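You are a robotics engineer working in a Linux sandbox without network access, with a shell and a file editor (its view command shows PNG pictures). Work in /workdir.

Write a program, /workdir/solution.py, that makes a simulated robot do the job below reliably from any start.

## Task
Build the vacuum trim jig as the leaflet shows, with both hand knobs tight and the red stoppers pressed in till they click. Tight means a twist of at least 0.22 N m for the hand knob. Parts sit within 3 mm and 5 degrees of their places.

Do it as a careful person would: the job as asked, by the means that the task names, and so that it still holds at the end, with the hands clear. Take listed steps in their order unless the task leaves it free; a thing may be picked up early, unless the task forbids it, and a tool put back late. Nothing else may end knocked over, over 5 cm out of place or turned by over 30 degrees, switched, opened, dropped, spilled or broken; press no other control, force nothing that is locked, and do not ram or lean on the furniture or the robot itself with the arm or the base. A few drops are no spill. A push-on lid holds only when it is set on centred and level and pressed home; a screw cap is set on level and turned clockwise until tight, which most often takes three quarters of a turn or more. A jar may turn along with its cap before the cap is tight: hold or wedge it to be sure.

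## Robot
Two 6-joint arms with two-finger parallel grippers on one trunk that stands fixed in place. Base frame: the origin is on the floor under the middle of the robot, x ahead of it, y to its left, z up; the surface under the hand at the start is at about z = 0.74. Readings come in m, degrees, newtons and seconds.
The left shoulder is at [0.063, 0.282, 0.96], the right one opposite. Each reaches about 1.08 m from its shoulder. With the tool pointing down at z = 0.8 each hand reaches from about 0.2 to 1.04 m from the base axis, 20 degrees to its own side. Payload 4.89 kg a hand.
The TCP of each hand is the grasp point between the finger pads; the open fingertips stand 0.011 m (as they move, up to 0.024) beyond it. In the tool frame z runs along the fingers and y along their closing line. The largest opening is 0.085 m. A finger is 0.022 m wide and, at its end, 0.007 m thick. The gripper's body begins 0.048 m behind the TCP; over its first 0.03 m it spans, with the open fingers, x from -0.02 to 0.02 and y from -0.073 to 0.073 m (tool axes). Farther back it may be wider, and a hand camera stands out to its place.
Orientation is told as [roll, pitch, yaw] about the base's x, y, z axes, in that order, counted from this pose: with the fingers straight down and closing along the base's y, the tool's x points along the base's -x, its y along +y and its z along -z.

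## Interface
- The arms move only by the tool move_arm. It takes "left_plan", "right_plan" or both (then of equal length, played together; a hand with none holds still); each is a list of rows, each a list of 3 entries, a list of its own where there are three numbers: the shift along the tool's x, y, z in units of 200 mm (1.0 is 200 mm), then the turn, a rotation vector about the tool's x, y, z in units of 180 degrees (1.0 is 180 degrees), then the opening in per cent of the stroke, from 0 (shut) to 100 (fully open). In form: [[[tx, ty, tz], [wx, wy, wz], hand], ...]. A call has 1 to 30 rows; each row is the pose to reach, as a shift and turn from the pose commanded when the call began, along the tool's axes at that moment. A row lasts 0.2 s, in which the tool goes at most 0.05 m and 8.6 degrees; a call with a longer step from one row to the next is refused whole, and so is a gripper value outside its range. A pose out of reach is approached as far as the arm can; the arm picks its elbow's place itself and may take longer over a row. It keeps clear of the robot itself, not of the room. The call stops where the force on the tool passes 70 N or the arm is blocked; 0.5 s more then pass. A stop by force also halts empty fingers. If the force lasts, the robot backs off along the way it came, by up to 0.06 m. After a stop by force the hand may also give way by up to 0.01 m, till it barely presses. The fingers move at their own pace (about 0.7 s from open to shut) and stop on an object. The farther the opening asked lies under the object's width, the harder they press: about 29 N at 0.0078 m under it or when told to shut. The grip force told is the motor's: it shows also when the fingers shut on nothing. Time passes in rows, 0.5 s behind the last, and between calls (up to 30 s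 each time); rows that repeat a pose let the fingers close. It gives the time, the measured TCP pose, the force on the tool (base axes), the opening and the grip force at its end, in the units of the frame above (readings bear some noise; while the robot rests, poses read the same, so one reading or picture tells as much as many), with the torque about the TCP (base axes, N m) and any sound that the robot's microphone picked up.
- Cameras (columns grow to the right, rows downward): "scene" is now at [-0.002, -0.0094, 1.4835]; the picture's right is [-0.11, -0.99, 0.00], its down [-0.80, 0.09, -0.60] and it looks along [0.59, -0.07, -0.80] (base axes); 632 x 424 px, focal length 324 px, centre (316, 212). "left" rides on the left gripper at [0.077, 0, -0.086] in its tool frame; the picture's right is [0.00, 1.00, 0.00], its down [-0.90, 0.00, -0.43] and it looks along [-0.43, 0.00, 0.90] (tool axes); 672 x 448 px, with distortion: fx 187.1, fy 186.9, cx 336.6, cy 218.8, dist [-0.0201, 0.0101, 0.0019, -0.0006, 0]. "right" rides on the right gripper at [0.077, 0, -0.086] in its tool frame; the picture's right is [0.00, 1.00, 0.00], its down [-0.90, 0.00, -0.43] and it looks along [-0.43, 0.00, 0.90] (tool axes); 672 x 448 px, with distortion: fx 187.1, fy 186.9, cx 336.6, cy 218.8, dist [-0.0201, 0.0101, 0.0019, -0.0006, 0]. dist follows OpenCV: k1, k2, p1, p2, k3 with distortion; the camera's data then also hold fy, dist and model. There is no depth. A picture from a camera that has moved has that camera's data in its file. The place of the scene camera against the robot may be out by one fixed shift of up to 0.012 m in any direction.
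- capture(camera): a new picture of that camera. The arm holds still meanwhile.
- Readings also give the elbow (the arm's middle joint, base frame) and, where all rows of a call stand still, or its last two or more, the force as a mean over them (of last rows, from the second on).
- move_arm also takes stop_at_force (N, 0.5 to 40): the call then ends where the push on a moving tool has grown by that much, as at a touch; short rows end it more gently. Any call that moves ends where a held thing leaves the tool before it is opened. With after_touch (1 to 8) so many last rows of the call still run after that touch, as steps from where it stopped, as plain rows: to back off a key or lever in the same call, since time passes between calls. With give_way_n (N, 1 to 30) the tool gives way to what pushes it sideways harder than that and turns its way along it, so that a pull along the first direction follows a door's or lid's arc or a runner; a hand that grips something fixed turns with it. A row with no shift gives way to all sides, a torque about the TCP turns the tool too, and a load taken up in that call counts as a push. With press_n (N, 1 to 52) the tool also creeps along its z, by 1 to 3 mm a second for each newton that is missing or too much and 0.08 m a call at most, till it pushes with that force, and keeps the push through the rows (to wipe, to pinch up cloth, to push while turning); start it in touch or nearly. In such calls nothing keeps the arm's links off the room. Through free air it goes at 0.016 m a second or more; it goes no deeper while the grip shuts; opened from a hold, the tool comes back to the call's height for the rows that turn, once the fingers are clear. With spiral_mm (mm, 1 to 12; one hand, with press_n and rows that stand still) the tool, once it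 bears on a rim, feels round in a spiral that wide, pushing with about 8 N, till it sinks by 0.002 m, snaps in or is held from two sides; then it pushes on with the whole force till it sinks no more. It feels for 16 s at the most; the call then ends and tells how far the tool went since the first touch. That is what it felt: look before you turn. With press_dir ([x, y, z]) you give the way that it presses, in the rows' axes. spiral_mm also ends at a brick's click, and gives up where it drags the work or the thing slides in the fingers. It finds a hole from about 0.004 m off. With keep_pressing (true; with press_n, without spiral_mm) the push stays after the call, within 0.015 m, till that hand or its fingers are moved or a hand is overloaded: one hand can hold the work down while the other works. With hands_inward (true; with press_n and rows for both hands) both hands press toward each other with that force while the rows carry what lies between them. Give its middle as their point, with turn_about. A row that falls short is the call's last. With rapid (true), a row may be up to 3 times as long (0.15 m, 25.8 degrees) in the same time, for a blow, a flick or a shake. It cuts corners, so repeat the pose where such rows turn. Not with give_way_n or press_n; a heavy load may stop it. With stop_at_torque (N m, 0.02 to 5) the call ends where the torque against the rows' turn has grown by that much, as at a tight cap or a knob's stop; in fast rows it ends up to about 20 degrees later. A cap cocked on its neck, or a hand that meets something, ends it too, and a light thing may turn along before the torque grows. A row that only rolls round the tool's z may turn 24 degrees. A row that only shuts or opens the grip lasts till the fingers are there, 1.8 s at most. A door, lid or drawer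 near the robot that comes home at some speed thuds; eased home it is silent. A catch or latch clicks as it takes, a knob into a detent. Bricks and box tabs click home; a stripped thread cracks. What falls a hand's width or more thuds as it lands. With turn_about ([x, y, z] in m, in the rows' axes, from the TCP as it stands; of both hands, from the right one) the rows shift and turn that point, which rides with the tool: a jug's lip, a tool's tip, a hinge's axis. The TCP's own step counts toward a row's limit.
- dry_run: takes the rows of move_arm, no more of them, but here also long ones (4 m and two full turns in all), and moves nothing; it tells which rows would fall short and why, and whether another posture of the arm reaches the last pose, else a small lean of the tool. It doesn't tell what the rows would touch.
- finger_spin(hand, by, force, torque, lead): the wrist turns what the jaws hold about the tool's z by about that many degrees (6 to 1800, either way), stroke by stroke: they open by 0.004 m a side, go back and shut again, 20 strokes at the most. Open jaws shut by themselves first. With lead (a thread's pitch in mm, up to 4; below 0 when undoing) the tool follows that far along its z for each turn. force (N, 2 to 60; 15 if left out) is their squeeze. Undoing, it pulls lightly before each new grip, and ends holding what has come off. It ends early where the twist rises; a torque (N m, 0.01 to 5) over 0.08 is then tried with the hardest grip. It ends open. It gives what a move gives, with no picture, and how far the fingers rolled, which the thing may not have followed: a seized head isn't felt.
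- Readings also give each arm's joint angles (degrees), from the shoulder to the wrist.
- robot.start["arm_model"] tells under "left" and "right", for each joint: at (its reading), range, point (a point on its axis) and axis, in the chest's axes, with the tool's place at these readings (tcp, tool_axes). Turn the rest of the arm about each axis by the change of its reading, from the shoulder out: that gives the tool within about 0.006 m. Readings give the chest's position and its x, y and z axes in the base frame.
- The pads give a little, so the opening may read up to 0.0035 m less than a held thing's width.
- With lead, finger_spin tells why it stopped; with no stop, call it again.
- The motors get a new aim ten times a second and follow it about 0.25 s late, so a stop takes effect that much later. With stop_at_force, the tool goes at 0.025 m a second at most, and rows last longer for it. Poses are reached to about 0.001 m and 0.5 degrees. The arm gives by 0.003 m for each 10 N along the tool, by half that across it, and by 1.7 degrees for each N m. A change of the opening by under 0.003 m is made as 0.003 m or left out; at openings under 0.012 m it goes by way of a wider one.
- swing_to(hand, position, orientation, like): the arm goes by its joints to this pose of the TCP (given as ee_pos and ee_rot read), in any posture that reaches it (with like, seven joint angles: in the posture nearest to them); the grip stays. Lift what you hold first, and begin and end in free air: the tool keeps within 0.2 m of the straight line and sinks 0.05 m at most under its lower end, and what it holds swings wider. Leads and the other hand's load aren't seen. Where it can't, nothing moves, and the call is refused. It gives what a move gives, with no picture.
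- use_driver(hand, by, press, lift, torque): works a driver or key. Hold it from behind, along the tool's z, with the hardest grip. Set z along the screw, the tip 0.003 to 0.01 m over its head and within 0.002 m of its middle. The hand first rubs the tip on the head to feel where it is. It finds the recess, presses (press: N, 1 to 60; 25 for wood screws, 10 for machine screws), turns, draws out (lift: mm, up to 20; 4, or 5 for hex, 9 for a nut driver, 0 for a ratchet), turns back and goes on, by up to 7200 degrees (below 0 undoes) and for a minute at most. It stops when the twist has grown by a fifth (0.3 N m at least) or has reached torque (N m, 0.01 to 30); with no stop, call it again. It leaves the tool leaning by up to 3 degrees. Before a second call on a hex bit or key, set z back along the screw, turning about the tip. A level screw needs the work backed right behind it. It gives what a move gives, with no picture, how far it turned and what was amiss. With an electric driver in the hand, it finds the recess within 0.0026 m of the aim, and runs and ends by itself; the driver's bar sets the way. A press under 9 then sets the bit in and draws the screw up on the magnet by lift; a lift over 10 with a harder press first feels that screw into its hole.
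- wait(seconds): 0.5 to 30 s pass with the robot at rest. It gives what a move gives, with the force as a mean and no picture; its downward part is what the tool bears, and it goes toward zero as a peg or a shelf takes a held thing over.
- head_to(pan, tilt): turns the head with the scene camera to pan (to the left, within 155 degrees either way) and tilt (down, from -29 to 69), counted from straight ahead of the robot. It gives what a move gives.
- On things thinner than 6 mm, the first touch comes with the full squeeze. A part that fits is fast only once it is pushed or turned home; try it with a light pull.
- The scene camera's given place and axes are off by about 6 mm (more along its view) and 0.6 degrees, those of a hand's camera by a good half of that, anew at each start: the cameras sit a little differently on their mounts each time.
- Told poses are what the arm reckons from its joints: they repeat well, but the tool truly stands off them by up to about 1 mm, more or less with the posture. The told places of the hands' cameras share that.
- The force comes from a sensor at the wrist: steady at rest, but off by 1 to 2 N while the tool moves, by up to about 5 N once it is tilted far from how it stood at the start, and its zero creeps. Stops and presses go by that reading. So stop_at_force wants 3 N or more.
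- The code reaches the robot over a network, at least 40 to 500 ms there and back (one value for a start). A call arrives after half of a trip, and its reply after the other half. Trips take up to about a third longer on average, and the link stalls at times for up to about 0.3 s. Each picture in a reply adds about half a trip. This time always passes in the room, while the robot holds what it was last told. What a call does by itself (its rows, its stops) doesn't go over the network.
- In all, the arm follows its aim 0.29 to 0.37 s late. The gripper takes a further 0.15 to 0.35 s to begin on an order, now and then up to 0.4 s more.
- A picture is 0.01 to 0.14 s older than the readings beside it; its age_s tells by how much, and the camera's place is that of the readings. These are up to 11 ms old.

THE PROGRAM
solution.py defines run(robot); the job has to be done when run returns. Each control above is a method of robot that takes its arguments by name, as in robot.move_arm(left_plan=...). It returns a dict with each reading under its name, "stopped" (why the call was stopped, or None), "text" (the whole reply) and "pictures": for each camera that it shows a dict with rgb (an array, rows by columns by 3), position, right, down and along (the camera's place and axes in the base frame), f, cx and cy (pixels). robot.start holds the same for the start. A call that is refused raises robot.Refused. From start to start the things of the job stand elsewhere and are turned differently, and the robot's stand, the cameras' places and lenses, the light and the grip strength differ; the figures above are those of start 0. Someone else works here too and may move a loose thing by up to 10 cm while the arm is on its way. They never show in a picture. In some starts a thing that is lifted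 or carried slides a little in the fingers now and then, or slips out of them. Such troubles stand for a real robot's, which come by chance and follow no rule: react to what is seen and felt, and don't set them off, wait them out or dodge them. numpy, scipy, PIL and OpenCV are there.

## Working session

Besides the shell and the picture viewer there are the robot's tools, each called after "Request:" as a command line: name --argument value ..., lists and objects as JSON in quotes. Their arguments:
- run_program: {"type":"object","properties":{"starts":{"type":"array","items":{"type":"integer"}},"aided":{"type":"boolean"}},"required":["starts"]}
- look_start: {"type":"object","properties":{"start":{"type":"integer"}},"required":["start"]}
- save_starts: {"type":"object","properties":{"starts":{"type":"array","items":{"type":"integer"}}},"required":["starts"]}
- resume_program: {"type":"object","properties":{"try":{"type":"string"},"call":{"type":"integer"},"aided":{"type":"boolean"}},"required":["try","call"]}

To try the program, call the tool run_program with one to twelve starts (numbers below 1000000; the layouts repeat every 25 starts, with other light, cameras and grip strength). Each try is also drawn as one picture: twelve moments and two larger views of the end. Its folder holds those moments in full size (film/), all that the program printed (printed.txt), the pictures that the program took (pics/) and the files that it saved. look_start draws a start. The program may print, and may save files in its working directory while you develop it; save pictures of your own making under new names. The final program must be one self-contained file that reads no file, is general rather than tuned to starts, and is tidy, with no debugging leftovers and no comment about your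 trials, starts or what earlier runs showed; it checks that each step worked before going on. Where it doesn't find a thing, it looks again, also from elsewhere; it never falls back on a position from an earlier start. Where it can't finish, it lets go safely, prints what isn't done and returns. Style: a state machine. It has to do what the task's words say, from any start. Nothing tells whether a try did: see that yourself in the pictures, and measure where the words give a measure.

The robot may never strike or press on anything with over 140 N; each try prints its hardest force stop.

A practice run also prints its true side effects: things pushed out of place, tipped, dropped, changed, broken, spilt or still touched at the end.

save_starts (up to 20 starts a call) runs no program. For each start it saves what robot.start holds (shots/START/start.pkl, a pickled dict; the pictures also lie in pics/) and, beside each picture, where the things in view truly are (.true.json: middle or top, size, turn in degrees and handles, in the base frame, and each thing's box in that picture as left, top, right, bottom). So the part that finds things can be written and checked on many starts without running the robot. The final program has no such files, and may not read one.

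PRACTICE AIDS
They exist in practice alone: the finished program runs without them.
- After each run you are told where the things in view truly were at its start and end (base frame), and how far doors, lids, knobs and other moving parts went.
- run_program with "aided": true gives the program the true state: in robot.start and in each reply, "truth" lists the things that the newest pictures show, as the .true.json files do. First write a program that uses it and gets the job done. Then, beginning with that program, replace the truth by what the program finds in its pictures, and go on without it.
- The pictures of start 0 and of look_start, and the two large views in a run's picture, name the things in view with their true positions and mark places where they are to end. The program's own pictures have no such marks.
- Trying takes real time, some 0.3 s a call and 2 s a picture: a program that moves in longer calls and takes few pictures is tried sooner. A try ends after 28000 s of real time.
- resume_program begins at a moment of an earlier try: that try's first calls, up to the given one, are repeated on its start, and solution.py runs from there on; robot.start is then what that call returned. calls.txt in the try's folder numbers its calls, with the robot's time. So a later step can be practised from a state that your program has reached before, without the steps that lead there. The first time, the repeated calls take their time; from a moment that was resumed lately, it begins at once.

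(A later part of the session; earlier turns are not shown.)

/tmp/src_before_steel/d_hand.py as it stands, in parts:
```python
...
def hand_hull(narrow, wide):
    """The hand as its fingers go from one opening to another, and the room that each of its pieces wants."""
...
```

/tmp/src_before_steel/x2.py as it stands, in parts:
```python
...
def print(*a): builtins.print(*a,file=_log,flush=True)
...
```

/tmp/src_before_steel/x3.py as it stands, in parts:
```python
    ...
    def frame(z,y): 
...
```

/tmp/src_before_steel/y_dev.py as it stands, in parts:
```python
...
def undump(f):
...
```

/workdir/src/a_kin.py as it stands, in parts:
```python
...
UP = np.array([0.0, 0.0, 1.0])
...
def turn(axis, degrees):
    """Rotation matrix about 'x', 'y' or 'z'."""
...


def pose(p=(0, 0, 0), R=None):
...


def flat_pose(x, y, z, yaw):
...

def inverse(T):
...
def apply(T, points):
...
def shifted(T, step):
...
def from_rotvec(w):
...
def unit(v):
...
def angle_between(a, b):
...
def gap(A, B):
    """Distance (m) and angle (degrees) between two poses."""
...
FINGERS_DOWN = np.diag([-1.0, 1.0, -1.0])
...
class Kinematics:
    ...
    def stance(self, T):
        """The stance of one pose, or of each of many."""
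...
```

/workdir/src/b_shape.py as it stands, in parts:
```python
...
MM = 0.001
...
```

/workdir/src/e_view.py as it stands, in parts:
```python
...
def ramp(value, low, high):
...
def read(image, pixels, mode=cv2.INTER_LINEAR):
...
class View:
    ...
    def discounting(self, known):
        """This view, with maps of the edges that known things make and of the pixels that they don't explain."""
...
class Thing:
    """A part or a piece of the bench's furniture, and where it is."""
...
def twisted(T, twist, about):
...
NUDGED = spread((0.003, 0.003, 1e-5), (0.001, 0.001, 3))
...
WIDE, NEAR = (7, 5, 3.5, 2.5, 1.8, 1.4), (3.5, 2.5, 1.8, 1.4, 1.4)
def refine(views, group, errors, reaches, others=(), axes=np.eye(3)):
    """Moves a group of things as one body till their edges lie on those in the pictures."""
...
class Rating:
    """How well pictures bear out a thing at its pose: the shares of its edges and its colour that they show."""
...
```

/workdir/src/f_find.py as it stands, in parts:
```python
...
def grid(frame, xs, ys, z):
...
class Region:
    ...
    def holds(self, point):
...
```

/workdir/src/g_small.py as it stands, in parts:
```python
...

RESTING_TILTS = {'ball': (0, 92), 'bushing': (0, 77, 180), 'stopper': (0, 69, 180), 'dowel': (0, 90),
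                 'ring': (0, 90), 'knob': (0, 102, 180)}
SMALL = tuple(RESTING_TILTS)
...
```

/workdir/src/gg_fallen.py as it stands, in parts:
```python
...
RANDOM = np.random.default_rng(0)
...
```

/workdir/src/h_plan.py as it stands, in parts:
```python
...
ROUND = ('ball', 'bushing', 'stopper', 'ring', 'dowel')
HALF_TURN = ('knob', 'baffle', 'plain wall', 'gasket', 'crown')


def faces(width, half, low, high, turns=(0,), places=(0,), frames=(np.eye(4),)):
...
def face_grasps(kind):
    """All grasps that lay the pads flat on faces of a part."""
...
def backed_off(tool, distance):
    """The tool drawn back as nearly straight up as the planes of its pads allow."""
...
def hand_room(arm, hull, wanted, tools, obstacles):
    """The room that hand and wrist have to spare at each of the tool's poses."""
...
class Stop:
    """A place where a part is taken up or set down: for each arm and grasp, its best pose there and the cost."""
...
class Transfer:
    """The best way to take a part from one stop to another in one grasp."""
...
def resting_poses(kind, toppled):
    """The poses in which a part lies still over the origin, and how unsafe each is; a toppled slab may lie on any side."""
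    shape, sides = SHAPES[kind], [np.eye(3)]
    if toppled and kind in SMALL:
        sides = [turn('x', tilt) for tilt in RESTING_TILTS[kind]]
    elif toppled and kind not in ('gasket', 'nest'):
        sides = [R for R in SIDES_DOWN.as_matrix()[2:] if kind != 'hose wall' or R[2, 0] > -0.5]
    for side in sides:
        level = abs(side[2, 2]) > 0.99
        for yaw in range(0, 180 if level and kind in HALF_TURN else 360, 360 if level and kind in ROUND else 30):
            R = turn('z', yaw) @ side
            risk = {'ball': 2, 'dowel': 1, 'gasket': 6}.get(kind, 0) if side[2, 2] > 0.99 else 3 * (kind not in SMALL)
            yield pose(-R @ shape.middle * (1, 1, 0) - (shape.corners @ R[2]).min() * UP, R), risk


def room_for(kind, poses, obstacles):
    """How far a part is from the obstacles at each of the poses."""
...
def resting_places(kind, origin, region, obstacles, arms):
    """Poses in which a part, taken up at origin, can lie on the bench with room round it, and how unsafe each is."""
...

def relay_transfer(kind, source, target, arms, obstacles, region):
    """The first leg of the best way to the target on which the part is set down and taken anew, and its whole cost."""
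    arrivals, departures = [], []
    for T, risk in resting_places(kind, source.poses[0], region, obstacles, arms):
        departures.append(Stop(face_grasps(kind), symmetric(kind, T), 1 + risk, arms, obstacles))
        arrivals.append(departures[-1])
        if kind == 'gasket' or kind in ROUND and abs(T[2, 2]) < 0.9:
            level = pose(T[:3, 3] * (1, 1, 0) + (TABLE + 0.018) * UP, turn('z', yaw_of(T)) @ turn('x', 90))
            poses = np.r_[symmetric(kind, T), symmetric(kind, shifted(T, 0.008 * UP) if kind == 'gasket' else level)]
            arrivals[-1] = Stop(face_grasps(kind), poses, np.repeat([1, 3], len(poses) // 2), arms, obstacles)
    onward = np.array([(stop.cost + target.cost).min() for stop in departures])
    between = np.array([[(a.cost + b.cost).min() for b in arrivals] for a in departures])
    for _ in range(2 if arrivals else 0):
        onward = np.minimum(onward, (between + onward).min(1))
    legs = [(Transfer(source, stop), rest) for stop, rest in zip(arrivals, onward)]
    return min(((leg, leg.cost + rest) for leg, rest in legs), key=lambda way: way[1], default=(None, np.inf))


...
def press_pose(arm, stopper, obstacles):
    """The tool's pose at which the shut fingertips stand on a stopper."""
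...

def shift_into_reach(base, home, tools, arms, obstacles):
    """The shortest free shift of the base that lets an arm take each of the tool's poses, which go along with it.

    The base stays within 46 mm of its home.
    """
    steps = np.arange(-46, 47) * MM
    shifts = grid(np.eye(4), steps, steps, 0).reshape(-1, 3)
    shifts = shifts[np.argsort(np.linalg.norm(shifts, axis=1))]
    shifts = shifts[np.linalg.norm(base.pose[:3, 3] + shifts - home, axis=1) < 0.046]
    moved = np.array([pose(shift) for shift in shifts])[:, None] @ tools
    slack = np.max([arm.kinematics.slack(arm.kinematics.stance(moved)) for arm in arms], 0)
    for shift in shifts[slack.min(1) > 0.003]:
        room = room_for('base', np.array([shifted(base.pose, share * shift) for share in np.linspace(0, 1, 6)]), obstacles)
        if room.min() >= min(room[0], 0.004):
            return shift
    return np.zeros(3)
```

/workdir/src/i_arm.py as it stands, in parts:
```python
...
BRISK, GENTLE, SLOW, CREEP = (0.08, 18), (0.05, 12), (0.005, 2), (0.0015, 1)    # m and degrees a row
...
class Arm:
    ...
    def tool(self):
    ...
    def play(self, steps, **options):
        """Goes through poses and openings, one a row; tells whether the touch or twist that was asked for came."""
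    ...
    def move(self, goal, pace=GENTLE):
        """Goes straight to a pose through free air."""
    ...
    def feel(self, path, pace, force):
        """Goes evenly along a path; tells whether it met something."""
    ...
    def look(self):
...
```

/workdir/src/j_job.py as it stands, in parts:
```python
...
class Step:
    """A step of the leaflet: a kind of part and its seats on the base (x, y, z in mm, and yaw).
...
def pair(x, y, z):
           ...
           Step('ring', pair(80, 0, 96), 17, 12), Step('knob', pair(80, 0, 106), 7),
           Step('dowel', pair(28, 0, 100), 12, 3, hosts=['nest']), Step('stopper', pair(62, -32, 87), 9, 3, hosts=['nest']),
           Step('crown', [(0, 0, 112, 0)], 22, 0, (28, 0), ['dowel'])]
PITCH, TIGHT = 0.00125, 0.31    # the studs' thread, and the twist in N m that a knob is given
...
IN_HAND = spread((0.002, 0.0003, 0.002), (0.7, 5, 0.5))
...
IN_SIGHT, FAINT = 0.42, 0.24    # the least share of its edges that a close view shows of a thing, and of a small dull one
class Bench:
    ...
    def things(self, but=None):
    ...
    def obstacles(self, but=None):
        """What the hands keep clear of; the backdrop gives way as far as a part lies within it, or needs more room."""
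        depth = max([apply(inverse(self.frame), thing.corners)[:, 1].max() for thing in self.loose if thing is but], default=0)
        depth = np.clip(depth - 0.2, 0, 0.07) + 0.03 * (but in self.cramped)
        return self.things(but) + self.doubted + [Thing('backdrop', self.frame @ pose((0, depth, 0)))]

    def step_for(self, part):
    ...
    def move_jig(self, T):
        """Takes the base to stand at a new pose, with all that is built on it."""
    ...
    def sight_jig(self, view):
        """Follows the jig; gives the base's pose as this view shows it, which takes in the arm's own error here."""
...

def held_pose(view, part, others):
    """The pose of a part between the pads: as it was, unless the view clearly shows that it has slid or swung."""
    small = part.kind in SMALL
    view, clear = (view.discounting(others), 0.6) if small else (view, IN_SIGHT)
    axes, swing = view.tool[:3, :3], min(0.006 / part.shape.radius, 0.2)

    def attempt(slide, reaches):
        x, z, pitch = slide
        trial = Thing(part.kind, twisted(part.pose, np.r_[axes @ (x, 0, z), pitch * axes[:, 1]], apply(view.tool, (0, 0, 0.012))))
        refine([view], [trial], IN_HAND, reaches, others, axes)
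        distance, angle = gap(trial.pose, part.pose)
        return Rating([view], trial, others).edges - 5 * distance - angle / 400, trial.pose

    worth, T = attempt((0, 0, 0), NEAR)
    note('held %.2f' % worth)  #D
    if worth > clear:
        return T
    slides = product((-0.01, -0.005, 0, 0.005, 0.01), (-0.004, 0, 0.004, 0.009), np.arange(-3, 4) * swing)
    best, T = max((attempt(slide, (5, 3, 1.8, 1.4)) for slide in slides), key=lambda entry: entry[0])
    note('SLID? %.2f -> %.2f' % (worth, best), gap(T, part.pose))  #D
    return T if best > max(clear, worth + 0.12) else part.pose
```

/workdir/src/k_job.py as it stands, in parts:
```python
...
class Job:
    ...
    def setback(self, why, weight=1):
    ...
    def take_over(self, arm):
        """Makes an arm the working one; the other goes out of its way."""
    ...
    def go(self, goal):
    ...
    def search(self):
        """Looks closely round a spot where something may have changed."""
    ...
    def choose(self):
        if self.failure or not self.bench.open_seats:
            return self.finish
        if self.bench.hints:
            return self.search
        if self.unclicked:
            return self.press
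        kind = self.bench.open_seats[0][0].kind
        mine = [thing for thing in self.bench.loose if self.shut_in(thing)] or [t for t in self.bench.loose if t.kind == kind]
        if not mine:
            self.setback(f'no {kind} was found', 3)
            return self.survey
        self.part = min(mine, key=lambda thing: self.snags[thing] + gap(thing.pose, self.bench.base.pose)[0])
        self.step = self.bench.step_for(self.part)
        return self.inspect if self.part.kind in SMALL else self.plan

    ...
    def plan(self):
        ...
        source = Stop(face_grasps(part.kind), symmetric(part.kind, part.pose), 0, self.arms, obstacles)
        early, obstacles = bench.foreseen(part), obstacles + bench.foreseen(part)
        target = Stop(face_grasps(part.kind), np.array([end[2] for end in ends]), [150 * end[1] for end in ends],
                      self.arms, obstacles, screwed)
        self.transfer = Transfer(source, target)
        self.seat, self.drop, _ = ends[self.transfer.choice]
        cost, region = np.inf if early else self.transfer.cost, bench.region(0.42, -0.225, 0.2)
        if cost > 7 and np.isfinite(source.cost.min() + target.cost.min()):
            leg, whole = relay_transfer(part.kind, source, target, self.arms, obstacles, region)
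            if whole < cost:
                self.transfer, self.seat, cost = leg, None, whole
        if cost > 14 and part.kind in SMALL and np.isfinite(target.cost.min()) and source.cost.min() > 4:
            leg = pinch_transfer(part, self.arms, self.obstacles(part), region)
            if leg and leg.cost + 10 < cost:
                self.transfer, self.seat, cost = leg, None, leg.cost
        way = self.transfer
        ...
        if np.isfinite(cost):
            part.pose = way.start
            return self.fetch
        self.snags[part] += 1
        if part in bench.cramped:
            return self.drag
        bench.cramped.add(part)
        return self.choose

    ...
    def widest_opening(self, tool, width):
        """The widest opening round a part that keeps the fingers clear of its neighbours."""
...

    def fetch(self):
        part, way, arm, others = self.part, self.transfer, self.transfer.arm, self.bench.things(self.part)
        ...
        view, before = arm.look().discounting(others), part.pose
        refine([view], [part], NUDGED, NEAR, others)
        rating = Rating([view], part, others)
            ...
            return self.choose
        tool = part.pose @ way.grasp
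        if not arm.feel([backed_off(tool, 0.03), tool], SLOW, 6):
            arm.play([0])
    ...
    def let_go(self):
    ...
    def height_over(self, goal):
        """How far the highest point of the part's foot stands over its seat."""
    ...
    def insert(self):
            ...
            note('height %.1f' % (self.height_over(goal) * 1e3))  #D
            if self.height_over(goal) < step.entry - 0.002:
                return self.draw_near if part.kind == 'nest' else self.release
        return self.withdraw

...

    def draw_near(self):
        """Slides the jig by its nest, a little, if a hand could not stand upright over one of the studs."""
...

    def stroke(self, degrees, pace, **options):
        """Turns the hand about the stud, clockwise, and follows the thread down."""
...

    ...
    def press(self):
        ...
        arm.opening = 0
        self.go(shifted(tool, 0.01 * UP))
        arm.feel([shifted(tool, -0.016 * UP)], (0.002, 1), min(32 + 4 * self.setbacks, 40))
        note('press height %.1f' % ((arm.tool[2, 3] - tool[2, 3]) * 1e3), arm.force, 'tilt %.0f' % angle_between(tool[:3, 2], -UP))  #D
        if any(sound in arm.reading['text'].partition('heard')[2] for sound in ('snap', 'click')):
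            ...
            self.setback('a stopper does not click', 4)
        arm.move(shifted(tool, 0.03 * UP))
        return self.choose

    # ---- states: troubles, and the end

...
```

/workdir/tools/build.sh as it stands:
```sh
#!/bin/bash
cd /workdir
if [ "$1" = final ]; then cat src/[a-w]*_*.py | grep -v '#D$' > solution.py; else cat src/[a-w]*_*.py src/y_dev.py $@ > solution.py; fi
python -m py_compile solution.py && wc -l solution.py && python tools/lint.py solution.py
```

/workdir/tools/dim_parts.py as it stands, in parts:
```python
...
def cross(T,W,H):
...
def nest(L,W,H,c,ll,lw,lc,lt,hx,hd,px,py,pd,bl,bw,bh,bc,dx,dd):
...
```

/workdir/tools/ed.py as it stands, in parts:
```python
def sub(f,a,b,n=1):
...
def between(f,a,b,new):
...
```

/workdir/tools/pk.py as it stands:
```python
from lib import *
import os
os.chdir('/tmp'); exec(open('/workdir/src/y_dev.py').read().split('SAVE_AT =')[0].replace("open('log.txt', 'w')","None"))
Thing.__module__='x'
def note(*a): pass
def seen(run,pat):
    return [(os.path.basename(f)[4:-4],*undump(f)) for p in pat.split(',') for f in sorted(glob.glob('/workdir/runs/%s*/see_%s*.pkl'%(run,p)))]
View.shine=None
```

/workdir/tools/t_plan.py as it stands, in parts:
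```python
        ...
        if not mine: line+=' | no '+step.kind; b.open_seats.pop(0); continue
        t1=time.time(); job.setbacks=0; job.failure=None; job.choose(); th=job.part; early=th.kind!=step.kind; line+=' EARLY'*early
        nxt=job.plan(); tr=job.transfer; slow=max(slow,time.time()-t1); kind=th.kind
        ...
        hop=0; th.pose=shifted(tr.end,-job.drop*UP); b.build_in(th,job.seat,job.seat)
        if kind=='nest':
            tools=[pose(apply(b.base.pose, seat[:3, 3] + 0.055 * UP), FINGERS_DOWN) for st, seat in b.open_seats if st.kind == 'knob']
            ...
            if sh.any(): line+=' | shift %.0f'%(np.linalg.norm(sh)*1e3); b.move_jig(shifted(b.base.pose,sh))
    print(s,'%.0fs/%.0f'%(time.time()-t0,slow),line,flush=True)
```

```bash
cd /workdir/tools; cat ed.py; cat > /tmp/p.py <<'E'
from ed import *
sub('j_job', """Step('dowel', pair(28, 0, 100), 12, 3, hosts=['nest'])""", """Step('dowel', pair(28, 0, 96), 16, 7, hosts=['nest'])""")
sub('j_job', """Step('crown', [(0, 0, 112, 0)], 22, 0,""", """Step('crown', [(0, 0, 112, 0)], 18, 0,""")
s=open('/workdir/src/j_job.py').read()
s=s[:s.index('def held_pose')]+'''def held_pose(view, part, others):
    """The pose of a part between the pads: as it was, unless the view clearly shows that it has slid or swung.

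    One view does not tell how far off a small part is, so that is taken to slide up or down, and hardly sideways.
    """
    axes, swing = view.tool[:3, :3], min(0.006 / part.shape.radius, 0.2)
    clear, errors, sideways = IN_SIGHT, IN_HAND, (-0.01, -0.005, 0, 0.005, 0.01)
    if part.kind in SMALL:
        down = unit(axes[2, 1] * axes[:, 1] - UP)
        view, axes = view.discounting(others), np.c_[np.cross(axes[:, 1], down), axes[:, 1], down]
        clear, errors, sideways = 0.6, IN_HAND * (0.3, 1, 1, 1, 1, 1), [0]
    shown = Rating([view], part, others).length

    def attempt(slide, reaches):
        x, z, pitch = slide
        trial = Thing(part.kind, twisted(part.pose, np.r_[axes @ (x, 0, z), pitch * axes[:, 1]], apply(view.tool, (0, 0, 0.012))))
        refine([view], [trial], errors, reaches, others, axes)
        (distance, angle), rating = gap(trial.pose, part.pose), Rating([view], trial, others)
        return rating.edges * ramp(rating.length, 0, 0.8 * shown + 1) - 5 * distance - angle / 400, trial.pose

    worth, T = attempt((0, 0, 0), NEAR)
    note('held %.2f' % worth)  #D
    if worth > clear:
        return T
    slides = product(sideways, (-0.004, 0, 0.004, 0.009), np.arange(-3, 4) * swing)
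    best, T = max((attempt(slide, (5, 3, 1.8, 1.4)) for slide in slides), key=lambda entry: entry[0])
    note('SLID? %.2f -> %.2f' % (worth, best), gap(T, part.pose))  #D
    return T if best > max(clear, worth + 0.12) else part.pose
'''
open('/workdir/src/j_job.py','w').write(s)
E
PYTHONPATH=.:$PYTHONPATH python /tmp/p.py
cat > t_hold.py <<'E'
from pk import *
import re,lib
msgs=[]
lib.note=lambda *a: msgs.append(a[0])
thr=float(sys.argv[1])
for run in sys.argv[2:]:
  for d in sorted(glob.glob('/workdir/runs/%s*'%run)):
    L=open(d+'/log.txt').read().split('\n'); holds=[]; kind=None
    for i,l in enumerate(L):
        m=re.search(r'== \w+ call .* mem \d+ (.*)',l)
        if m: kind=m.group(1)
        m=re.search(r'^ *([\d.]+) hold \[([^\]]*)\] \[([^\]]*)\]',l)
        if m: holds.append((kind,float(m.group(1)),np.array(m.group(2).split(),float),np.array(m.group(3).split(),float),L[i-1]))
    fs=sorted(glob.glob(d+'/see_*_hold.pkl'))
    if len(fs)!=len(holds): print(d,'mismatch',len(fs),len(holds)); continue
    for f,(kind,t,dp,dr,prev) in zip(fs,holds):
        if kind not in SMALL: continue
        (view,),things=undump(f)
        part=min((x for x in things if x.kind==kind),key=lambda x:np.linalg.norm(x.middle-apply(view.tool,(0,0,0.015))))
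        H=inverse(view.tool)@part.pose; old=part.pose
        H0=pose(H[:3,3]-dp*1e-3,from_rotvec(np.radians(dr)).T@H[:3,:3]); part.pose=view.tool@H0
        msgs.clear(); T=held_pose(view,part,[x for x in things if x is not part])
        mid=lambda A: apply(A,part.shape.middle)
        w=lambda A:(mid(A)-mid(part.pose))*1e3
        o,n=w(old),w(T)
        if max(np.linalg.norm(o),np.linalg.norm(n))>thr:
            print(d[-12:],os.path.basename(f)[4:8],kind,'tilt %.0f'%angle_between(view.tool[:3,2],-UP),'old lat %.1f z %.1f r%.0f'%(np.hypot(*o[:2]),o[2],gap(old,part.pose)[1]),'| new lat %.1f z %.1f r%.0f'%(np.hypot(*n[:2]),n[2],gap(T,part.pose)[1]),' '.join(msgs),'| was',prev[7:25])
E
export OMP_NUM_THREADS=1; time python t_hold.py 1.2 036 040 041
```

```text
def sub(f,a,b,n=1):
    f=f if f.startswith('/') else '/workdir/src/'+f
    s=open(f).read(); assert s.count(a)>=1,(f,a); assert n==0 or s.count(a)==1,('many',f,a); open(f,'w').write(s.replace(a,b))
def between(f,a,b,new):
    f='/workdir/src/'+f; s=open(f).read(); i=s.index(a); j=len(s) if b is None else s.index(b,i); open(f,'w').write(s[:i]+new+s[j:])
   0.0 began Sat Dec 26 20:22:15 2026
036_start109 0328 ring tilt 0 old lat 0.1 z -0.0 r0 | new lat 7.4 z -9.5 r12 held 0.59 SLID? 0.59 -> 0.83 | was home part off [-0.
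036_start109 0448 knob tilt 45 old lat 0.8 z -1.0 r2 | new lat 0.7 z -1.0 r2 held 0.65 | was    play r 18 {'rap
036_start109 0501 dowel tilt 15 old lat 0.0 z 0.0 r0 | new lat 5.7 z 7.6 r11 held 0.39 SLID? 0.39 -> 0.64 | was == aim call 500 re
036_start109 0513 dowel tilt 15 old lat 0.2 z -2.7 r9 | new lat 0.0 z 0.0 r0 held 0.35 SLID? 0.35 -> 0.48 | was SLID? 0.30 -> 0.51
036_start109 0534 dowel tilt 0 old lat 0.4 z -0.4 r0 | new lat 1.3 z 9.4 r34 held 0.54 SLID? 0.54 -> 0.76 | was home part off [ 0.
036_start111 0144 bushing tilt 0 old lat 0.4 z -1.3 r1 | new lat 0.5 z -1.3 r0 held 0.64 | was == aim call 143 re
036_start111 0331 ring tilt 0 old lat 0.0 z 0.0 r1 | new lat 1.7 z -2.2 r2 held 0.58 SLID? 0.58 -> 0.84 | was home part off [0.0
036_start111 0473 knob tilt 45 old lat 0.6 z -1.2 r1 | new lat 0.0 z 0.0 r0 held 0.42 SLID? 0.42 -> 0.59 | was SLID? 0.42 -> 0.61
036_start115 0089 ball tilt 0 old lat 4.2 z -3.5 r1 | new lat 0.0 z 0.0 r0 held 0.33 SLID? 0.33 -> 0.48 | was SLID? 0.37 -> 0.54
036_start115 0096 ball tilt 1 old lat 3.0 z 1.0 r0 | new lat 0.0 z 0.0 r0 held 0.25 SLID? 0.25 -> 0.36 | was SLID? 0.22 -> 0.37
036_start115 0098 ball tilt 1 old lat 2.5 z -2.4 r10 | new lat 0.0 z 0.0 r0 held 0.17 SLID? 0.17 -> 0.34 | was SLID? 0.25 -> 0.40
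036_start115 0104 ball tilt 10 old lat 9.7 z 3.7 r24 | new lat 0.0 z 0.0 r0 held 0.20 SLID? 0.20 -> 0.26 | was SLID? 0.20 -> 0.40
036_start115 0132 ball tilt 0 old lat 9.2 z 4.5 r1 | new lat 0.0 z 0.0 r0 held 0.40 SLID? 0.40 -> 0.43 | was SLID? 0.35 -> 0.50
036_start115 0141 ball tilt 1 old lat 9.7 z -1.8 r32 | new lat 0.0 z 0.0 r0 held 0.07 SLID? 0.07 -> 0.28 | was SLID? 0.21 -> 0.43
036_start115 0155 ball tilt 0 old lat 9.5 z 4.3 r0 | new lat 0.0 z 0.0 r0 held 0.44 SLID? 0.44 -> 0.47 | was SLID? 0.37 -> 0.53
036_start115 0162 ball tilt 0 old lat 4.7 z 5.4 r9 | new lat 0.0 z 0.0 r0 held 0.25 SLID? 0.25 -> 0.37 | was SLID? 0.23 -> 0.48
036_start115 0164 ball tilt 10 old lat 11.6 z -3.5 r12 | new lat 0.0 z 0.0 r0 held 0.22 SLID? 0.22 -> 0.33 | was SLID? 0.22 -> 0.44
036_start115 0181 ball tilt 2 old lat 2.3 z 2.9 r15 | new lat 0.0 z 0.0 r0 held 0.26 SLID? 0.26 -> 0.46 | was SLID? 0.30 -> 0.56
040_start100 0350 knob tilt 60 old lat 0.1 z 2.2 r3 | new lat 0.1 z 2.2 r3 held 0.70 | was held 0.70
040_start114 0117 bushing tilt 0 old lat 1.2 z 0.2 r0 | new lat 1.2 z 0.2 r0 held 0.71 | was held 0.71
040_start114 0369 ring tilt 0 old lat 1.1 z 0.8 r0 | new lat 1.1 z 0.8 r0 held 0.80 | was held 0.79
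040_start114 0437 knob tilt 45 old lat 2.1 z -0.1 r0 | new lat 2.0 z -0.1 r0 held 0.68 | was held 0.69
040_start114 0658 dowel tilt 0 old lat 3.1 z -0.8 r11 | new lat 3.1 z -0.8 r11 held 0.42 SLID? 0.42 -> 0.70 | was SLID? 0.41 -> 0.73
040_start114 0702 stopper tilt 0 old lat 5.6 z -10.5 r22 | new lat 5.6 z -10.5 r22 held 0.52 SLID? 0.52 -> 0.67 | was SLID? 0.52 -> 0.67
040_start116 0169 ball tilt 30 old lat 2.2 z 2.9 r2 | new lat 2.2 z 2.9 r2 held 0.50 SLID? 0.50 -> 0.68 | was SLID? 0.49 -> 0.68
041_start112 0321 ring tilt 1 old lat 1.1 z -1.2 r1 | new lat 1.1 z -1.2 r1 held 0.75 | was held 0.75
041_start112 0569 stopper tilt 60 old lat 2.9 z -14.9 r1 | new lat 2.9 z -14.9 r1 held 0.57 SLID? 0.57 -> 0.87 | was SLID? 0.57 -> 0.87
041_start117 0097 ball tilt 0 old lat 4.5 z -3.7 r0 | new lat 4.5 z -3.7 r0 held 0.48 SLID? 0.48 -> 0.67 | was SLID? 0.49 -> 0.67
041_start117 0324 knob tilt 19 old lat 0.8 z -2.2 r4 | new lat 0.8 z -2.2 r4 held 0.67 | was held 0.67
041_start128 0526 knob tilt 45 old lat 2.2 z -0.8 r1 | new lat 2.2 z -0.8 r1 held 0.61 | was held 0.61
041_start128 0766 stopper tilt 15 old lat 5.0 z -3.9 r1 | new lat 5.1 z -3.9 r1 held 0.51 SLID? 0.51 -> 0.67 | was SLID? 0.51 -> 0.68
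041_start128 0839 stopper tilt 15 old lat 4.8 z -4.3 r0 | new lat 4.8 z -4.3 r0 held 0.52 SLID? 0.52 -> 0.68 | was SLID? 0.52 -> 0.67
041_start128 0938 stopper tilt 15 old lat 5.0 z -3.9 r0 | new lat 5.0 z -3.8 r0 held 0.54 SLID? 0.54 -> 0.71 | was SLID? 0.54 -> 0.71
041_start141 0367 ring tilt 15 old lat 2.2 z -1.3 r2 | new lat 2.2 z -1.3 r2 held 0.74 | was held 0.74
041_start141 0454 knob tilt 45 old lat 2.8 z -0.5 r7 | new lat 2.8 z -0.5 r7 held 0.54 SLID? 0.54 -> 0.67 | was SLID? 0.54 -> 0.67Traceback (most recent call last):
  File "/tmp/p.py", line 2, in <module>
    sub('j_job', """Step('dowel', pair(28, 0, 100), 12, 3, hosts=['nest'])""", """Step('dowel', pair(28, 0, 96), 16, 7, hosts=['nest'])""")
    ~~~^^^^^^^^^^^^^^^^^^^^^^^^^^^^^^^^^^^^^^^^^^^^^^^^^^^^^^^^^^^^^^^^^^^^^^^^^^^^^^^^^^^^^^^^^^^^^^^^^^^^^^^^^^^^^^^^^^^^^^^^^^^^^^^^^^^^
  File "/workdir/tools/ed.py", line 3, in sub
    s=open(f).read(); assert s.count(a)>=1,(f,a); assert n==0 or s.count(a)==1,('many',f,a); open(f,'w').write(s.replace(a,b))
      ~~~~^^^
FileNotFoundError: [Errno 2] No such file or directory: '/workdir/src/j_job'

real	3m50.316s
user	3m48.001s
sys	0m1.220s
```

```bash
cd /workdir/tools; sed -i "s/sub('j_job',/sub('j_job.py',/" /tmp/p.py; PYTHONPATH=.:$PYTHONPATH python /tmp/p.py && export OMP_NUM_THREADS=1 && sed -i 's/(view,),things=undump(f)/(view,),things=fast(f)/; s/^msgs=\[\]/msgs=[]\nimport pk\ndef fast(f):\n    o=pk._Unpickler(open(f,"rb")).load()\n    for v in o[0]:\n        if v.__dict__.get("smooth",0) is None: del v.__dict__["smooth"]\n    return o/' t_hold.py && time (python t_hold.py 1.2 036 040 > /tmp/a.txt & python t_hold.py 1.2 041 > /tmp/b.txt; wait; cat /tmp/a.txt /tmp/b.txt | grep -v "start115")
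```

```text
   0.0 began Sat Dec 26 20:26:14 2026
036_start109 0317 ring tilt 0 old lat 0.9 z -0.8 r0 | new lat 0.2 z -1.6 r0 held 0.78 | was == aim call 316 re
036_start109 0448 knob tilt 45 old lat 0.8 z -1.0 r2 | new lat 0.1 z -1.1 r2 held 0.64 | was    play r 18 {'rap
036_start109 0513 dowel tilt 15 old lat 0.2 z -2.7 r9 | new lat 0.0 z 0.0 r0 held 0.33 SLID? 0.33 -> 0.44 | was SLID? 0.30 -> 0.51
036_start111 0144 bushing tilt 0 old lat 0.4 z -1.3 r1 | new lat 0.1 z -0.9 r1 held 0.63 | was == aim call 143 re
036_start111 0473 knob tilt 45 old lat 0.6 z -1.2 r1 | new lat 0.0 z 0.0 r0 held 0.42 SLID? 0.42 -> 0.59 | was SLID? 0.42 -> 0.61
040_start100 0350 knob tilt 60 old lat 0.1 z 2.2 r3 | new lat 0.1 z 2.1 r3 held 0.69 | was held 0.70
040_start114 0117 bushing tilt 0 old lat 1.2 z 0.2 r0 | new lat 0.2 z 1.2 r1 held 0.66 | was held 0.71
040_start114 0369 ring tilt 0 old lat 1.1 z 0.8 r0 | new lat 0.4 z 1.9 r1 held 0.78 | was held 0.79
040_start114 0437 knob tilt 45 old lat 2.1 z -0.1 r0 | new lat 0.2 z -0.1 r1 held 0.67 | was held 0.69
040_start114 0449 knob tilt 0 old lat 0.6 z -0.4 r3 | new lat 0.1 z -1.2 r0 held 0.69 | was held 0.64
040_start114 0658 dowel tilt 0 old lat 3.1 z -0.8 r11 | new lat 2.8 z -0.6 r10 held 0.42 SLID? 0.42 -> 0.73 | was SLID? 0.41 -> 0.73
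040_start114 0702 stopper tilt 0 old lat 5.6 z -10.5 r22 | new lat 0.0 z 0.0 r0 held 0.49 SLID? 0.49 -> 0.47 | was SLID? 0.52 -> 0.67
040_start116 0169 ball tilt 30 old lat 2.2 z 2.9 r2 | new lat 0.0 z 0.0 r0 held 0.52 SLID? 0.52 -> 0.63 | was SLID? 0.49 -> 0.68
   0.0 began Sat Dec 26 20:26:14 2026
041_start112 0321 ring tilt 1 old lat 1.1 z -1.2 r1 | new lat 0.3 z -2.2 r0 held 0.75 | was held 0.75
041_start112 0569 stopper tilt 60 old lat 2.9 z -14.9 r1 | new lat 0.0 z 0.0 r0 held 0.57 SLID? 0.57 -> 0.57 | was SLID? 0.57 -> 0.87
041_start117 0097 ball tilt 0 old lat 4.5 z -3.7 r0 | new lat 0.0 z 0.0 r0 held 0.43 SLID? 0.43 -> 0.52 | was SLID? 0.49 -> 0.67
041_start117 0324 knob tilt 19 old lat 0.8 z -2.2 r4 | new lat 0.3 z -2.7 r3 held 0.68 | was held 0.67
041_start128 0386 knob tilt 60 old lat 0.5 z 0.7 r5 | new lat 0.3 z 1.3 r5 held 0.78 | was held 0.78
041_start128 0526 knob tilt 45 old lat 2.2 z -0.8 r1 | new lat 0.2 z -1.0 r0 held 0.64 | was held 0.61
041_start128 0766 stopper tilt 15 old lat 5.0 z -3.9 r1 | new lat 0.0 z 0.0 r0 held 0.53 SLID? 0.53 -> 0.53 | was SLID? 0.51 -> 0.68
041_start128 0839 stopper tilt 15 old lat 4.8 z -4.3 r0 | new lat 0.0 z 0.0 r0 held 0.52 SLID? 0.52 -> 0.52 | was SLID? 0.52 -> 0.67
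041_start128 0938 stopper tilt 15 old lat 5.0 z -3.9 r0 | new lat 0.0 z 0.0 r0 held 0.55 SLID? 0.55 -> 0.54 | was SLID? 0.54 -> 0.71
041_start141 0116 bushing tilt 0 old lat 0.7 z -0.8 r1 | new lat 0.3 z -1.5 r1 held 0.70 | was held 0.70
041_start141 0344 ring tilt 0 old lat 0.9 z -0.4 r1 | new lat 0.2 z -1.3 r1 held 0.71 | was held 0.73
041_start141 0367 ring tilt 15 old lat 2.2 z -1.3 r2 | new lat 2.3 z -1.3 r0 held 0.08 SLID? 0.08 -> 0.69 | was held 0.74
041_start141 0454 knob tilt 45 old lat 2.8 z -0.5 r7 | new lat 0.1 z -1.6 r2 held 0.53 SLID? 0.53 -> 0.65 | was SLID? 0.54 -> 0.67
real	0m45.407s
user	1m14.737s
sys	0m1.769s
```

```bash
cd /workdir; f() { echo "--- $1 $2"; awk -v c=$2 '/== /{for(i=1;i<=NF;i++) if($i=="call") n=$(i+1)} n>=c-6 && n<=c+'${3:-14}' {print}' runs/$1/log.txt | grep -E "gripped| hold |entered|RETRY|SEATED|touch|pull|HANGS|aside|fetch .*moved" | sed -E 's/ +/ /g; s/ T \[.*//; s/ level.*//' | cut -c1-100; }; f 036_start109 317 10; f 040_start114 117 10; f 040_start114 369 10; f 041_start112 321 18;  f 041_start141 116 10; f 041_start141 344 12; f 041_start141 367 10; f 040_start114 658 12
```

```text
--- 036_start109 317
 516.5 hold [ 0.91 -0.05 0.8 ] [-0.03 0.35 0. ] edges 0.80 colour 0.89
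 522.7 entered part off [ 0.13 -0.02 19.5 ] [-0.07 0.14 75.46] F [0.7 1.3 0.7]
 522.7 RETRY ring
 523.9 hold [-0.09 -0.03 0.13] [-0.02 0. 0. ] edges 0.79 colour 0.91
 528.2 entered part off [-0.42 -0.11 13.12] [-0.14 0.1 75.41] F [0.5 0.1 0.1]
 529.7 hold [ 0.08 -0.04 -0. ] [-0.02 0.14 -0. ] edges 0.66 colour 0.86
--- 040_start114 117
 241.2 hold [-1.16 0.1 -0.17] [ 0.11 0.2 -0. ]
 247.9 entered part off [ 0.19 0.69 11.45] [ -0.08 -0.1 105.19] F [0.1 1.3 0.9]
 249.5 hold [ 0.17 0.04 -0.27] [ 0.07 0. -0. ]
 251.9 SEATED bushing [0.41 0.04 0.11] [0.03 0.09 0. ]
--- 040_start114 369
 670.5 fetch ring moved 0.3 0.0 edges 0.86 colour 0.94 len 36
 675.9 gripped 21.6 for 22.0 36.9
 679.3 hold [-1.08 0.16 -0.84] [ 0.07 0.31 -0. ]
 686.2 entered part off [ 0.1 0.46 13.24] [ -0.4 -0.42 119.68] F [-1.6 1.1 0.5]
 688.2 hold [ 0.08 0.03 -0.13] [ 0.01 -0.05 -0. ]
 691.0 SEATED ring [0.45 0.08 0.63] [ 0.09 -0.15 -0. ]
--- 041_start112 321
 544.4 RETRY ring
 545.7 hold [ 0.28 0.08 -0.34] [0.03 0.2 0. ]
 548.5 entered part off [ 0.21 -0.14 17.36] [ -0.01 -0.23 120.22] F [0.1 0.4 0.5]
 548.5 RETRY ring
 549.9 hold [1.19 0.04 1.22] [ 0.03 1.29 -0. ]
 553.0 entered part off [ 0.78 0.29 13.22] [ -0.01 0. 120.22] F [ 0.3 0. -0.7]
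 554.7 hold [0.01 0.04 0.15] [ 0.02 0.31 -0. ]
 556.7 SEATED ring [-0.22 0.75 0.92] [-0.05 -0.17 -0. ]
 573.5 fetch knob moved 1.1 1.6 edges 0.68 colour 0.90 len 53
 578.2 gripped 12.7 for 12.0 35.5
 581.4 hold [ 0.7 0.04 -0.01] [-0.01 1.49 0.04]
--- 041_start141 116
 236.7 fetch bushing moved 0.4 0.0 edges 0.80 colour 0.89 len 48
 241.7 gripped 23.6 for 24.0 32.9
 244.2 hold [ 0.96 -0.04 0.84] [ 0.12 1.01 -0. ]
 250.7 entered part off [-0.05 0.19 13.31] [ -0.17 -0.37 135.8 ] F [0. 0. 0.4]
 252.2 hold [ 0.68 -0. -0.44] [ 0.06 0.85 -0. ]
 252.2 RETRY bushing
 254.1 hold [-0.37 -0.05 0.29] [ 0.12 -0.26 -0. ]
--- 041_start141 344
 692.2 fetch ring moved 0.3 0.0 edges 0.88 colour 0.91 len 43
 697.4 gripped 20.4 for 22.0 32.7
 700.2 hold [ 0.88 -0.02 0.41] [-0.03 -0.55 -0. ]
 712.7 entered part off [ 0.06 -0.18 12.78] [ 0. -0.24 149.84] F [1.5 0.3 1. ]
 714.6 hold [ 0.13 0.03 -0.06] [-0.01 0.2 -0. ]
 717.0 SEATED ring [-0.48 0.39 0.63] [ 0.07 -0.1 0. ]
--- 041_start141 367
 745.3 hold [2.28 0.13 0.69] [ 0.08 -1.52 -0.01]
 759.3 entered part off [ 0.6 -0.17 15.53] [ 0.15 0.21 119.75] F [ 0. -0.8 1.4]
 761.3 hold [ 0.57 0.1 -0.69] [ 0.01 0.39 -0. ]
--- 040_start114 658
1451.2 entered part off [ 0.29 -0.15 8.06] [-0.09 -0.05 60.02] F [ 1.4 -1.5 0.6]
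1452.8 hold [-6.19 0. 0.54] [ -0. -10.6 -0. ]
1456.5 SEATED dowel [-0.81 0.14 -0.13] [-0.16 0.01 -0. ]
1477.3 fetch stopper moved 0.5 0.0 edges 0.70 colour 0.91 len 28
1482.5 gripped 17.6 for 18.0 36.6
1485.8 hold [-0. 0. -0.] [0. 0. 0.]
```

```bash
cd /workdir/tools; cat > /tmp/p.py <<'E'
from ed import *
sub('j_job.py', "IN_HAND * (0.3, 1, 1, 1, 1, 1)", "IN_HAND * (0.45, 1, 1, 1, 1, 1)")
sub('g_small.py', "'stopper': (0, 69, 180)", "'stopper': (0, 69, 95, 180)")
sub('j_job.py', '''        """What the hands keep clear of; the backdrop gives way as far as a part lies within it, or needs more room."""
''', '''        """What the hands keep clear of; the backdrop gives way as far as a part lies within it, or needs more room.

        A knob's bar counts as reaching down to the nest, since the hands come from above.
        """
''')
sub('j_job.py', '''        return self.things(but) + self.doubted + [Thing('backdrop', self.frame @ pose((0, depth, 0)))]
''', '''        bars = [Thing('knob', shifted(thing.pose, -0.014 * UP)) for thing in self.built if thing.kind == 'knob']
        return self.things(but) + bars + self.doubted + [Thing('backdrop', self.frame @ pose((0, depth, 0)))]
''')
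# relays
sub('h_plan.py', "        sides = [turn('x', tilt) for tilt in RESTING_TILTS[kind]]\n", "        sides = [turn('x', tilt) for tilt in RESTING_TILTS[kind] if (kind, tilt) not in UNSTEADY]\n")
sub('h_plan.py', "HALF_TURN = ('knob', 'baffle', 'plain wall', 'gasket', 'crown')\n", "HALF_TURN = ('knob', 'baffle', 'plain wall', 'gasket', 'crown')\nUNSTEADY = [('stopper', 69)]            # a part may be found at this tilt, but does not stay so when it is put down\n")
sub('h_plan.py', '''def relay_transfer(kind, source, target, arms, obstacles, region):
    """The first leg of the best way to the target on which the part is set down and taken anew, and its whole cost."""
    arrivals, departures = [], []
    for T, risk in resting_places(kind, source.poses[0], region, obstacles, arms):
''', '''def relay_transfer(kind, source, target, arms, obstacles, region, whim):
    """The first leg of the best way to the target on which the part is set down and taken anew, and its whole cost.

    Each side that the part can lie on is made dearer by up to whim, at random: a way that has failed is not kept to.
    """
    arrivals, departures, dearer = [], [], defaultdict(lambda: whim * RANDOM.random())
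    for T, risk in resting_places(kind, source.poses[0], region, obstacles, arms):
        risk += dearer[round(T[2, 2], 2)]
''')
sub('h_plan.py', "np.repeat([1, 3], len(poses) // 2)", "risk + np.repeat([1, 3], len(poses) // 2)")
sub('k_job.py', "relay_transfer(part.kind, source, target, self.arms, obstacles, region)", "relay_transfer(part.kind, source, target, self.arms, obstacles, region, max(self.setbacks - 2, 0))")
between('h_plan.py', "def shift_into_reach", None, '''def shift_into_reach(base, home, tools, arms, obstacles):
    """A free shift of the base after which an arm can take each of the tool's poses, which go along with it.

    It is None where there is no need for one, or no gain from it. The base stays within 45 mm of its home.
    """
    def slack(shifts):
        moved = np.array([pose(shift) for shift in shifts])[:, None] @ tools
        return np.max([arm.kinematics.slack(arm.kinematics.stance(moved)) for arm in arms], 0).min(1)

    now, steps = slack(np.zeros((1, 3)))[0], np.arange(-45, 46) * MM
    shifts = grid(pose(home - base.pose[:3, 3]), steps, steps, 0)[np.hypot(*np.meshgrid(steps, steps)) <= 0.045]
    gains = np.minimum(slack(shifts), 0.012) - now - 0.02 * np.linalg.norm(shifts, axis=1) if now < 0.002 else np.zeros(0)
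    for shift in shifts[np.argsort(-gains)[:np.count_nonzero(gains > 0.002)]]:
        room = room_for('base', np.array([shifted(base.pose, share * shift) for share in np.linspace(0, 1, 6)]), obstacles)
        if room.min() >= min(room[0], 0.004):
            return shift
''')
sub('k_job.py', '''        kind = self.bench.open_seats[0][0].kind
        mine = [''', '''        kind = self.bench.open_seats[0][0].kind
        if kind in ('ring', 'knob') and self.setbacks < 9 and self.needed_shift() is not None:
            return self.draw_near
        mine = [''')
sub('k_job.py', '''        self.snags[part] += 1
        if part in bench.cramped:
''', '''        if not early and np.isinf(target.cost.min()):
            self.setback(f'the hand finds no way to the seat of the {part.kind}', 4)
            bench.hints.append(apply(bench.base.pose, ends[0][0][:3, 3]))
            return self.choose
        self.snags[part] += 1
        if part in bench.cramped:
''')
between('k_job.py', "    def fetch(self):", "        refine([view], [part], NUDGED", '''    def hover(self, way):
        """Brings the open hand over the part; gives the view from there."""
        self.take_over(way.arm)
        self.arm.opening = self.widest_opening(self.part.pose @ way.grasp, way.grasps.width)
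        self.go(backed_off(self.part.pose @ way.grasp, 0.045))
        return self.arm.look()

    def take_hold(self, way):
        """Lowers the hand round the part and shuts it; tells whether the fingers have the part between them."""
        arm, tool = self.arm, self.part.pose @ way.grasp
        if not arm.feel([backed_off(tool, 0.03), tool], SLOW, 6):
            arm.play([0])
            note('gripped %.1f for %.1f' % (arm.width * 1e3, way.grasps.width * 1e3), arm.reading[arm.hand + '_grip_force'])  #D
            if max(way.grasps.width - way.grasps.leeway, 0.004) < arm.width < way.grasps.width + 0.0025:
                return True
        arm.shunned.append(tool)
        return False

    def fetch(self):
        part, way, arm, others = self.part, self.transfer, self.transfer.arm, self.bench.things(self.part)
        view = self.hover(way).discounting(others)
        before = part.pose  #D
''')
between('k_job.py', "        tool = part.pose @ way.grasp\n        if not arm.feel", "        self.snags[part] += 1\n        self.setback(f'the fingers did not", '''        if self.take_hold(way):
            miss = (inverse(arm.tool) @ part.pose @ way.grasp)[:3, 3] * (1, 0, 1)
            arm.load, arm.hold, self.grip = part, pose(miss) @ inverse(way.grasp), arm.width
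            self.shelf = way.end if self.seat is None else None
            return self.set_aside if self.seat is None else self.carry
''')
sub('k_job.py', '''            if self.height_over(goal) < step.entry - 0.002:
                return self.draw_near if part.kind == 'nest' else self.release
''', '''            if self.height_over(goal) < step.entry - (0.0035 if part.kind in SMALL and self.trials < 8 else 0.002):
                return self.release
''')
between('k_job.py', "    def draw_near(self):", "    def stroke(self", '''    def needed_shift(self):
        """How the jig has to be moved for a hand to stand upright over each free stud, or None."""
        bench = self.bench
        tools = [pose(apply(bench.base.pose, seat[:3, 3] + 0.055 * UP), FINGERS_DOWN)
                 for step, seat in bench.open_seats if step.kind == 'knob']
        return shift_into_reach(bench.base, bench.frame[:3, 3], np.array(tools), self.arms, bench.fixtures + bench.loose)

    def draw_near(self):
        """Slides the jig a little way along the bench by its nest, watching how far it has come."""
        bench, base = self.bench, self.bench.base
        self.setback('a stud is out of reach', 3)
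        self.part, goal = next(t for t in bench.built if t.kind == 'nest'), base.pose[:3, 3] + self.needed_shift()
        stop = Stop(face_grasps('nest'), self.part.pose[None], 0, self.arms, self.obstacles(self.part))
        way = Transfer(stop, stop)
        note('shift', (goal - base.pose[:3, 3]) * 1e3, way.arm.hand, 'cost %.1f' % way.cost)  #D
        if np.isfinite(way.cost):
            bench.sight_jig(self.hover(way))
            arm = self.arm
            for _ in range(3 * self.take_hold(way)):
                before = arm.tool
                arm.feel([shifted(arm.aim, goal - base.pose[:3, 3])], (0.003, 1), 30)
                bench.move_jig(arm.tool @ inverse(before) @ base.pose)
                bench.sight_jig(arm.look())
                note('  left', (goal - base.pose[:3, 3]) * 1e3, arm.force)  #D
                if np.linalg.norm(goal - base.pose[:3, 3]) < 0.0015:
                    break
            self.let_go()
            bench.sight_jig(arm.look())
        return self.choose

''')
between('k_job.py', "        self.go(shifted(tool, 0.01 * UP))\n        arm.feel([shifted(tool, -0.016", "        note('press height", '''        self.go(shifted(tool, 0.035 * UP))
        if arm.feel([shifted(tool, 0.004 * UP)], SLOW, 8):
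            arm.shunned.append(tool)
        else:
            arm.feel([shifted(tool, -0.016 * UP)], (0.002, 1), min(32 + 4 * self.setbacks, 40))
''')
sub('k_job.py', "        arm.move(shifted(tool, 0.03 * UP))\n        return self.choose\n\n    # ---- states: troubles", "        arm.move(shifted(tool, 0.035 * UP))\n        return self.choose\n\n    # ---- states: troubles")
E
PYTHONPATH=.:$PYTHONPATH python /tmp/p.py; head -20 ../src/a_kin.py; grep -n "def grid" -A6 ../src/*.py
```

```text
from collections import Counter
from copy import copy
from functools import cache, cached_property
from itertools import pairwise, product, takewhile

import numpy as np
import cv2
from scipy import ndimage, sparse
from scipy.optimize import linear_sum_assignment
from scipy.spatial.transform import Rotation

TABLE = 0.74
UP = np.array([0.0, 0.0, 1.0])
HANDS = ('left', 'right')


# ---------------------------------------------------------------- poses

def turn(axis, degrees):
    """Rotation matrix about 'x', 'y' or 'z'."""
../src/f_find.py:5:def grid(frame, xs, ys, z):
../src/f_find.py-6-    return apply(frame, np.stack([*np.meshgrid(xs, ys), np.full((len(ys), len(xs)), z)], -1))
../src/f_find.py-7-
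../src/f_find.py-8-
../src/f_find.py-9-class Region:
../src/f_find.py-10-    """A rectangle of the bench, in the frame of a pose on its top."""
../src/f_find.py-11-
```

```bash
cd /workdir/tools; cat > /tmp/p.py <<'E'
from ed import *
sub('h_plan.py', "risk + np.repeat([1, 3], len(poses) // 2)", "np.repeat([1, 3], len(poses) // 2)")
sub('a_kin.py', "from collections import Counter\n", "from collections import Counter, defaultdict\n")
sub('/workdir/tools/t_plan.py', "job.failure=None; job.choose(); th=job.part;", "job.failure=None; st=job.choose()\n        if st==job.draw_near:\n            sh=job.needed_shift(); nest=next(t for t in b.built if t.kind=='nest'); stop=Stop(face_grasps('nest'), nest.pose[None], 0, job.arms, job.obstacles(nest)); line+=' | shift %.0f (cost %.1f)'%(np.linalg.norm(sh)*1e3,stop.cost.min()); b.move_jig(shifted(b.base.pose,sh)); continue\n        th=job.part;")
s=open('/workdir/tools/t_plan.py').read(); i=s.index("        if kind=='nest':"); j=s.index("    print(s,")
s=s[:i]+"""        if kind=='stopper':
            T=press_pose(tr.arm,th,job.obstacles(th)); line+=' [press t%.0f room %.1f]'%(angle_between(T[:3,2],-UP),1e3*hand_room(tr.arm,*hand_hull(0,0),T[None],job.obstacles(th))[0])
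        if kind=='knob': th.pose=th.pose@flat_pose(0,0,0,np.random.default_rng(s+len(b.built)).uniform(0,180))
"""+s[j:]
open('/workdir/tools/t_plan.py','w').write(s)
E
PYTHONPATH=.:$PYTHONPATH python /tmp/p.py; cd ..; tools/build.sh; cd tools; export OMP_NUM_THREADS=1 OPENBLAS_NUM_THREADS=1; (python t_plan.py 3 16 > /tmp/a.txt 2>&1 & python t_plan.py 24 12 9 > /tmp/b.txt 2>&1; wait; cat /tmp/a.txt /tmp/b.txt)
```

```text
2870 solution.py
undefined {}
unused ['_', '__getattr__', '__init__', 'gloss', 'persistent_id', 'persistent_load', 'pics', 'wrap']
3 108s/22  | long wall l 1.5 t20/20 R0>0 | gasket l 5.3 t30/30 R0>0 | shift 45 (cost 0.2) | knob r 7.0 t30/60 R87>0 | knob l 5.5 t57/45 R102>0 [press t0 room 4.2] | stopper l 1.9 t0/0 R180>180 | stopper r 6.5 t45/45 R180>90 falls95 | stopper r 5.0 t50/45 R95>0 [press t10 room 7.0]
16 84s/22  EARLY | dowel r 3.2 t30/30 R0>0 | no ball | long wall l 2.3 t30/30 R0>0 | plain wall r 1.1 t0/0 R0>0 | shift 45 (cost 0.2) | knob l 2.6 t8/12 R89>102 | knob l 1.6 t0/0 R180>180 | knob r 5.4 t60/18 R180>102 | knob r 5.5 t57/45 R102>0 | knob r 5.6 t57/45 R102>0 [press t10 room 4.2] | stopper l 7.6 t30/45 [press t0 room 3.9]
24 56s/7  | shift 36 (cost 0.4) | knob r 2.0 t12/12 R102>102 | knob r 4.3 t48/12 R92>102 | knob r 5.5 t57/45 R102>0 | knob r 5.6 t57/45 R102>0 [press t0 room 3.9] [press t10 room 5.3]
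12 48s/7  | knob r 1.3 t3/3 R102>102 | knob r 5.5 t57/45 R102>0 | stopper l 3.5 t0/0 R69>69 [press t0 room 7.0] [press t10 room 6.8]
9 58s/14  | knob r 1.4 t5/3 R100>102 | knob r 5.5 t57/45 R102>0 | knob l 3.2 t12/12 R102>102 | knob r 5.5 t57/45 R102>0 [press t0 room 6.7] | stopper r 3.0 t26/45 R71>0 [press t0 room 6.8]
```

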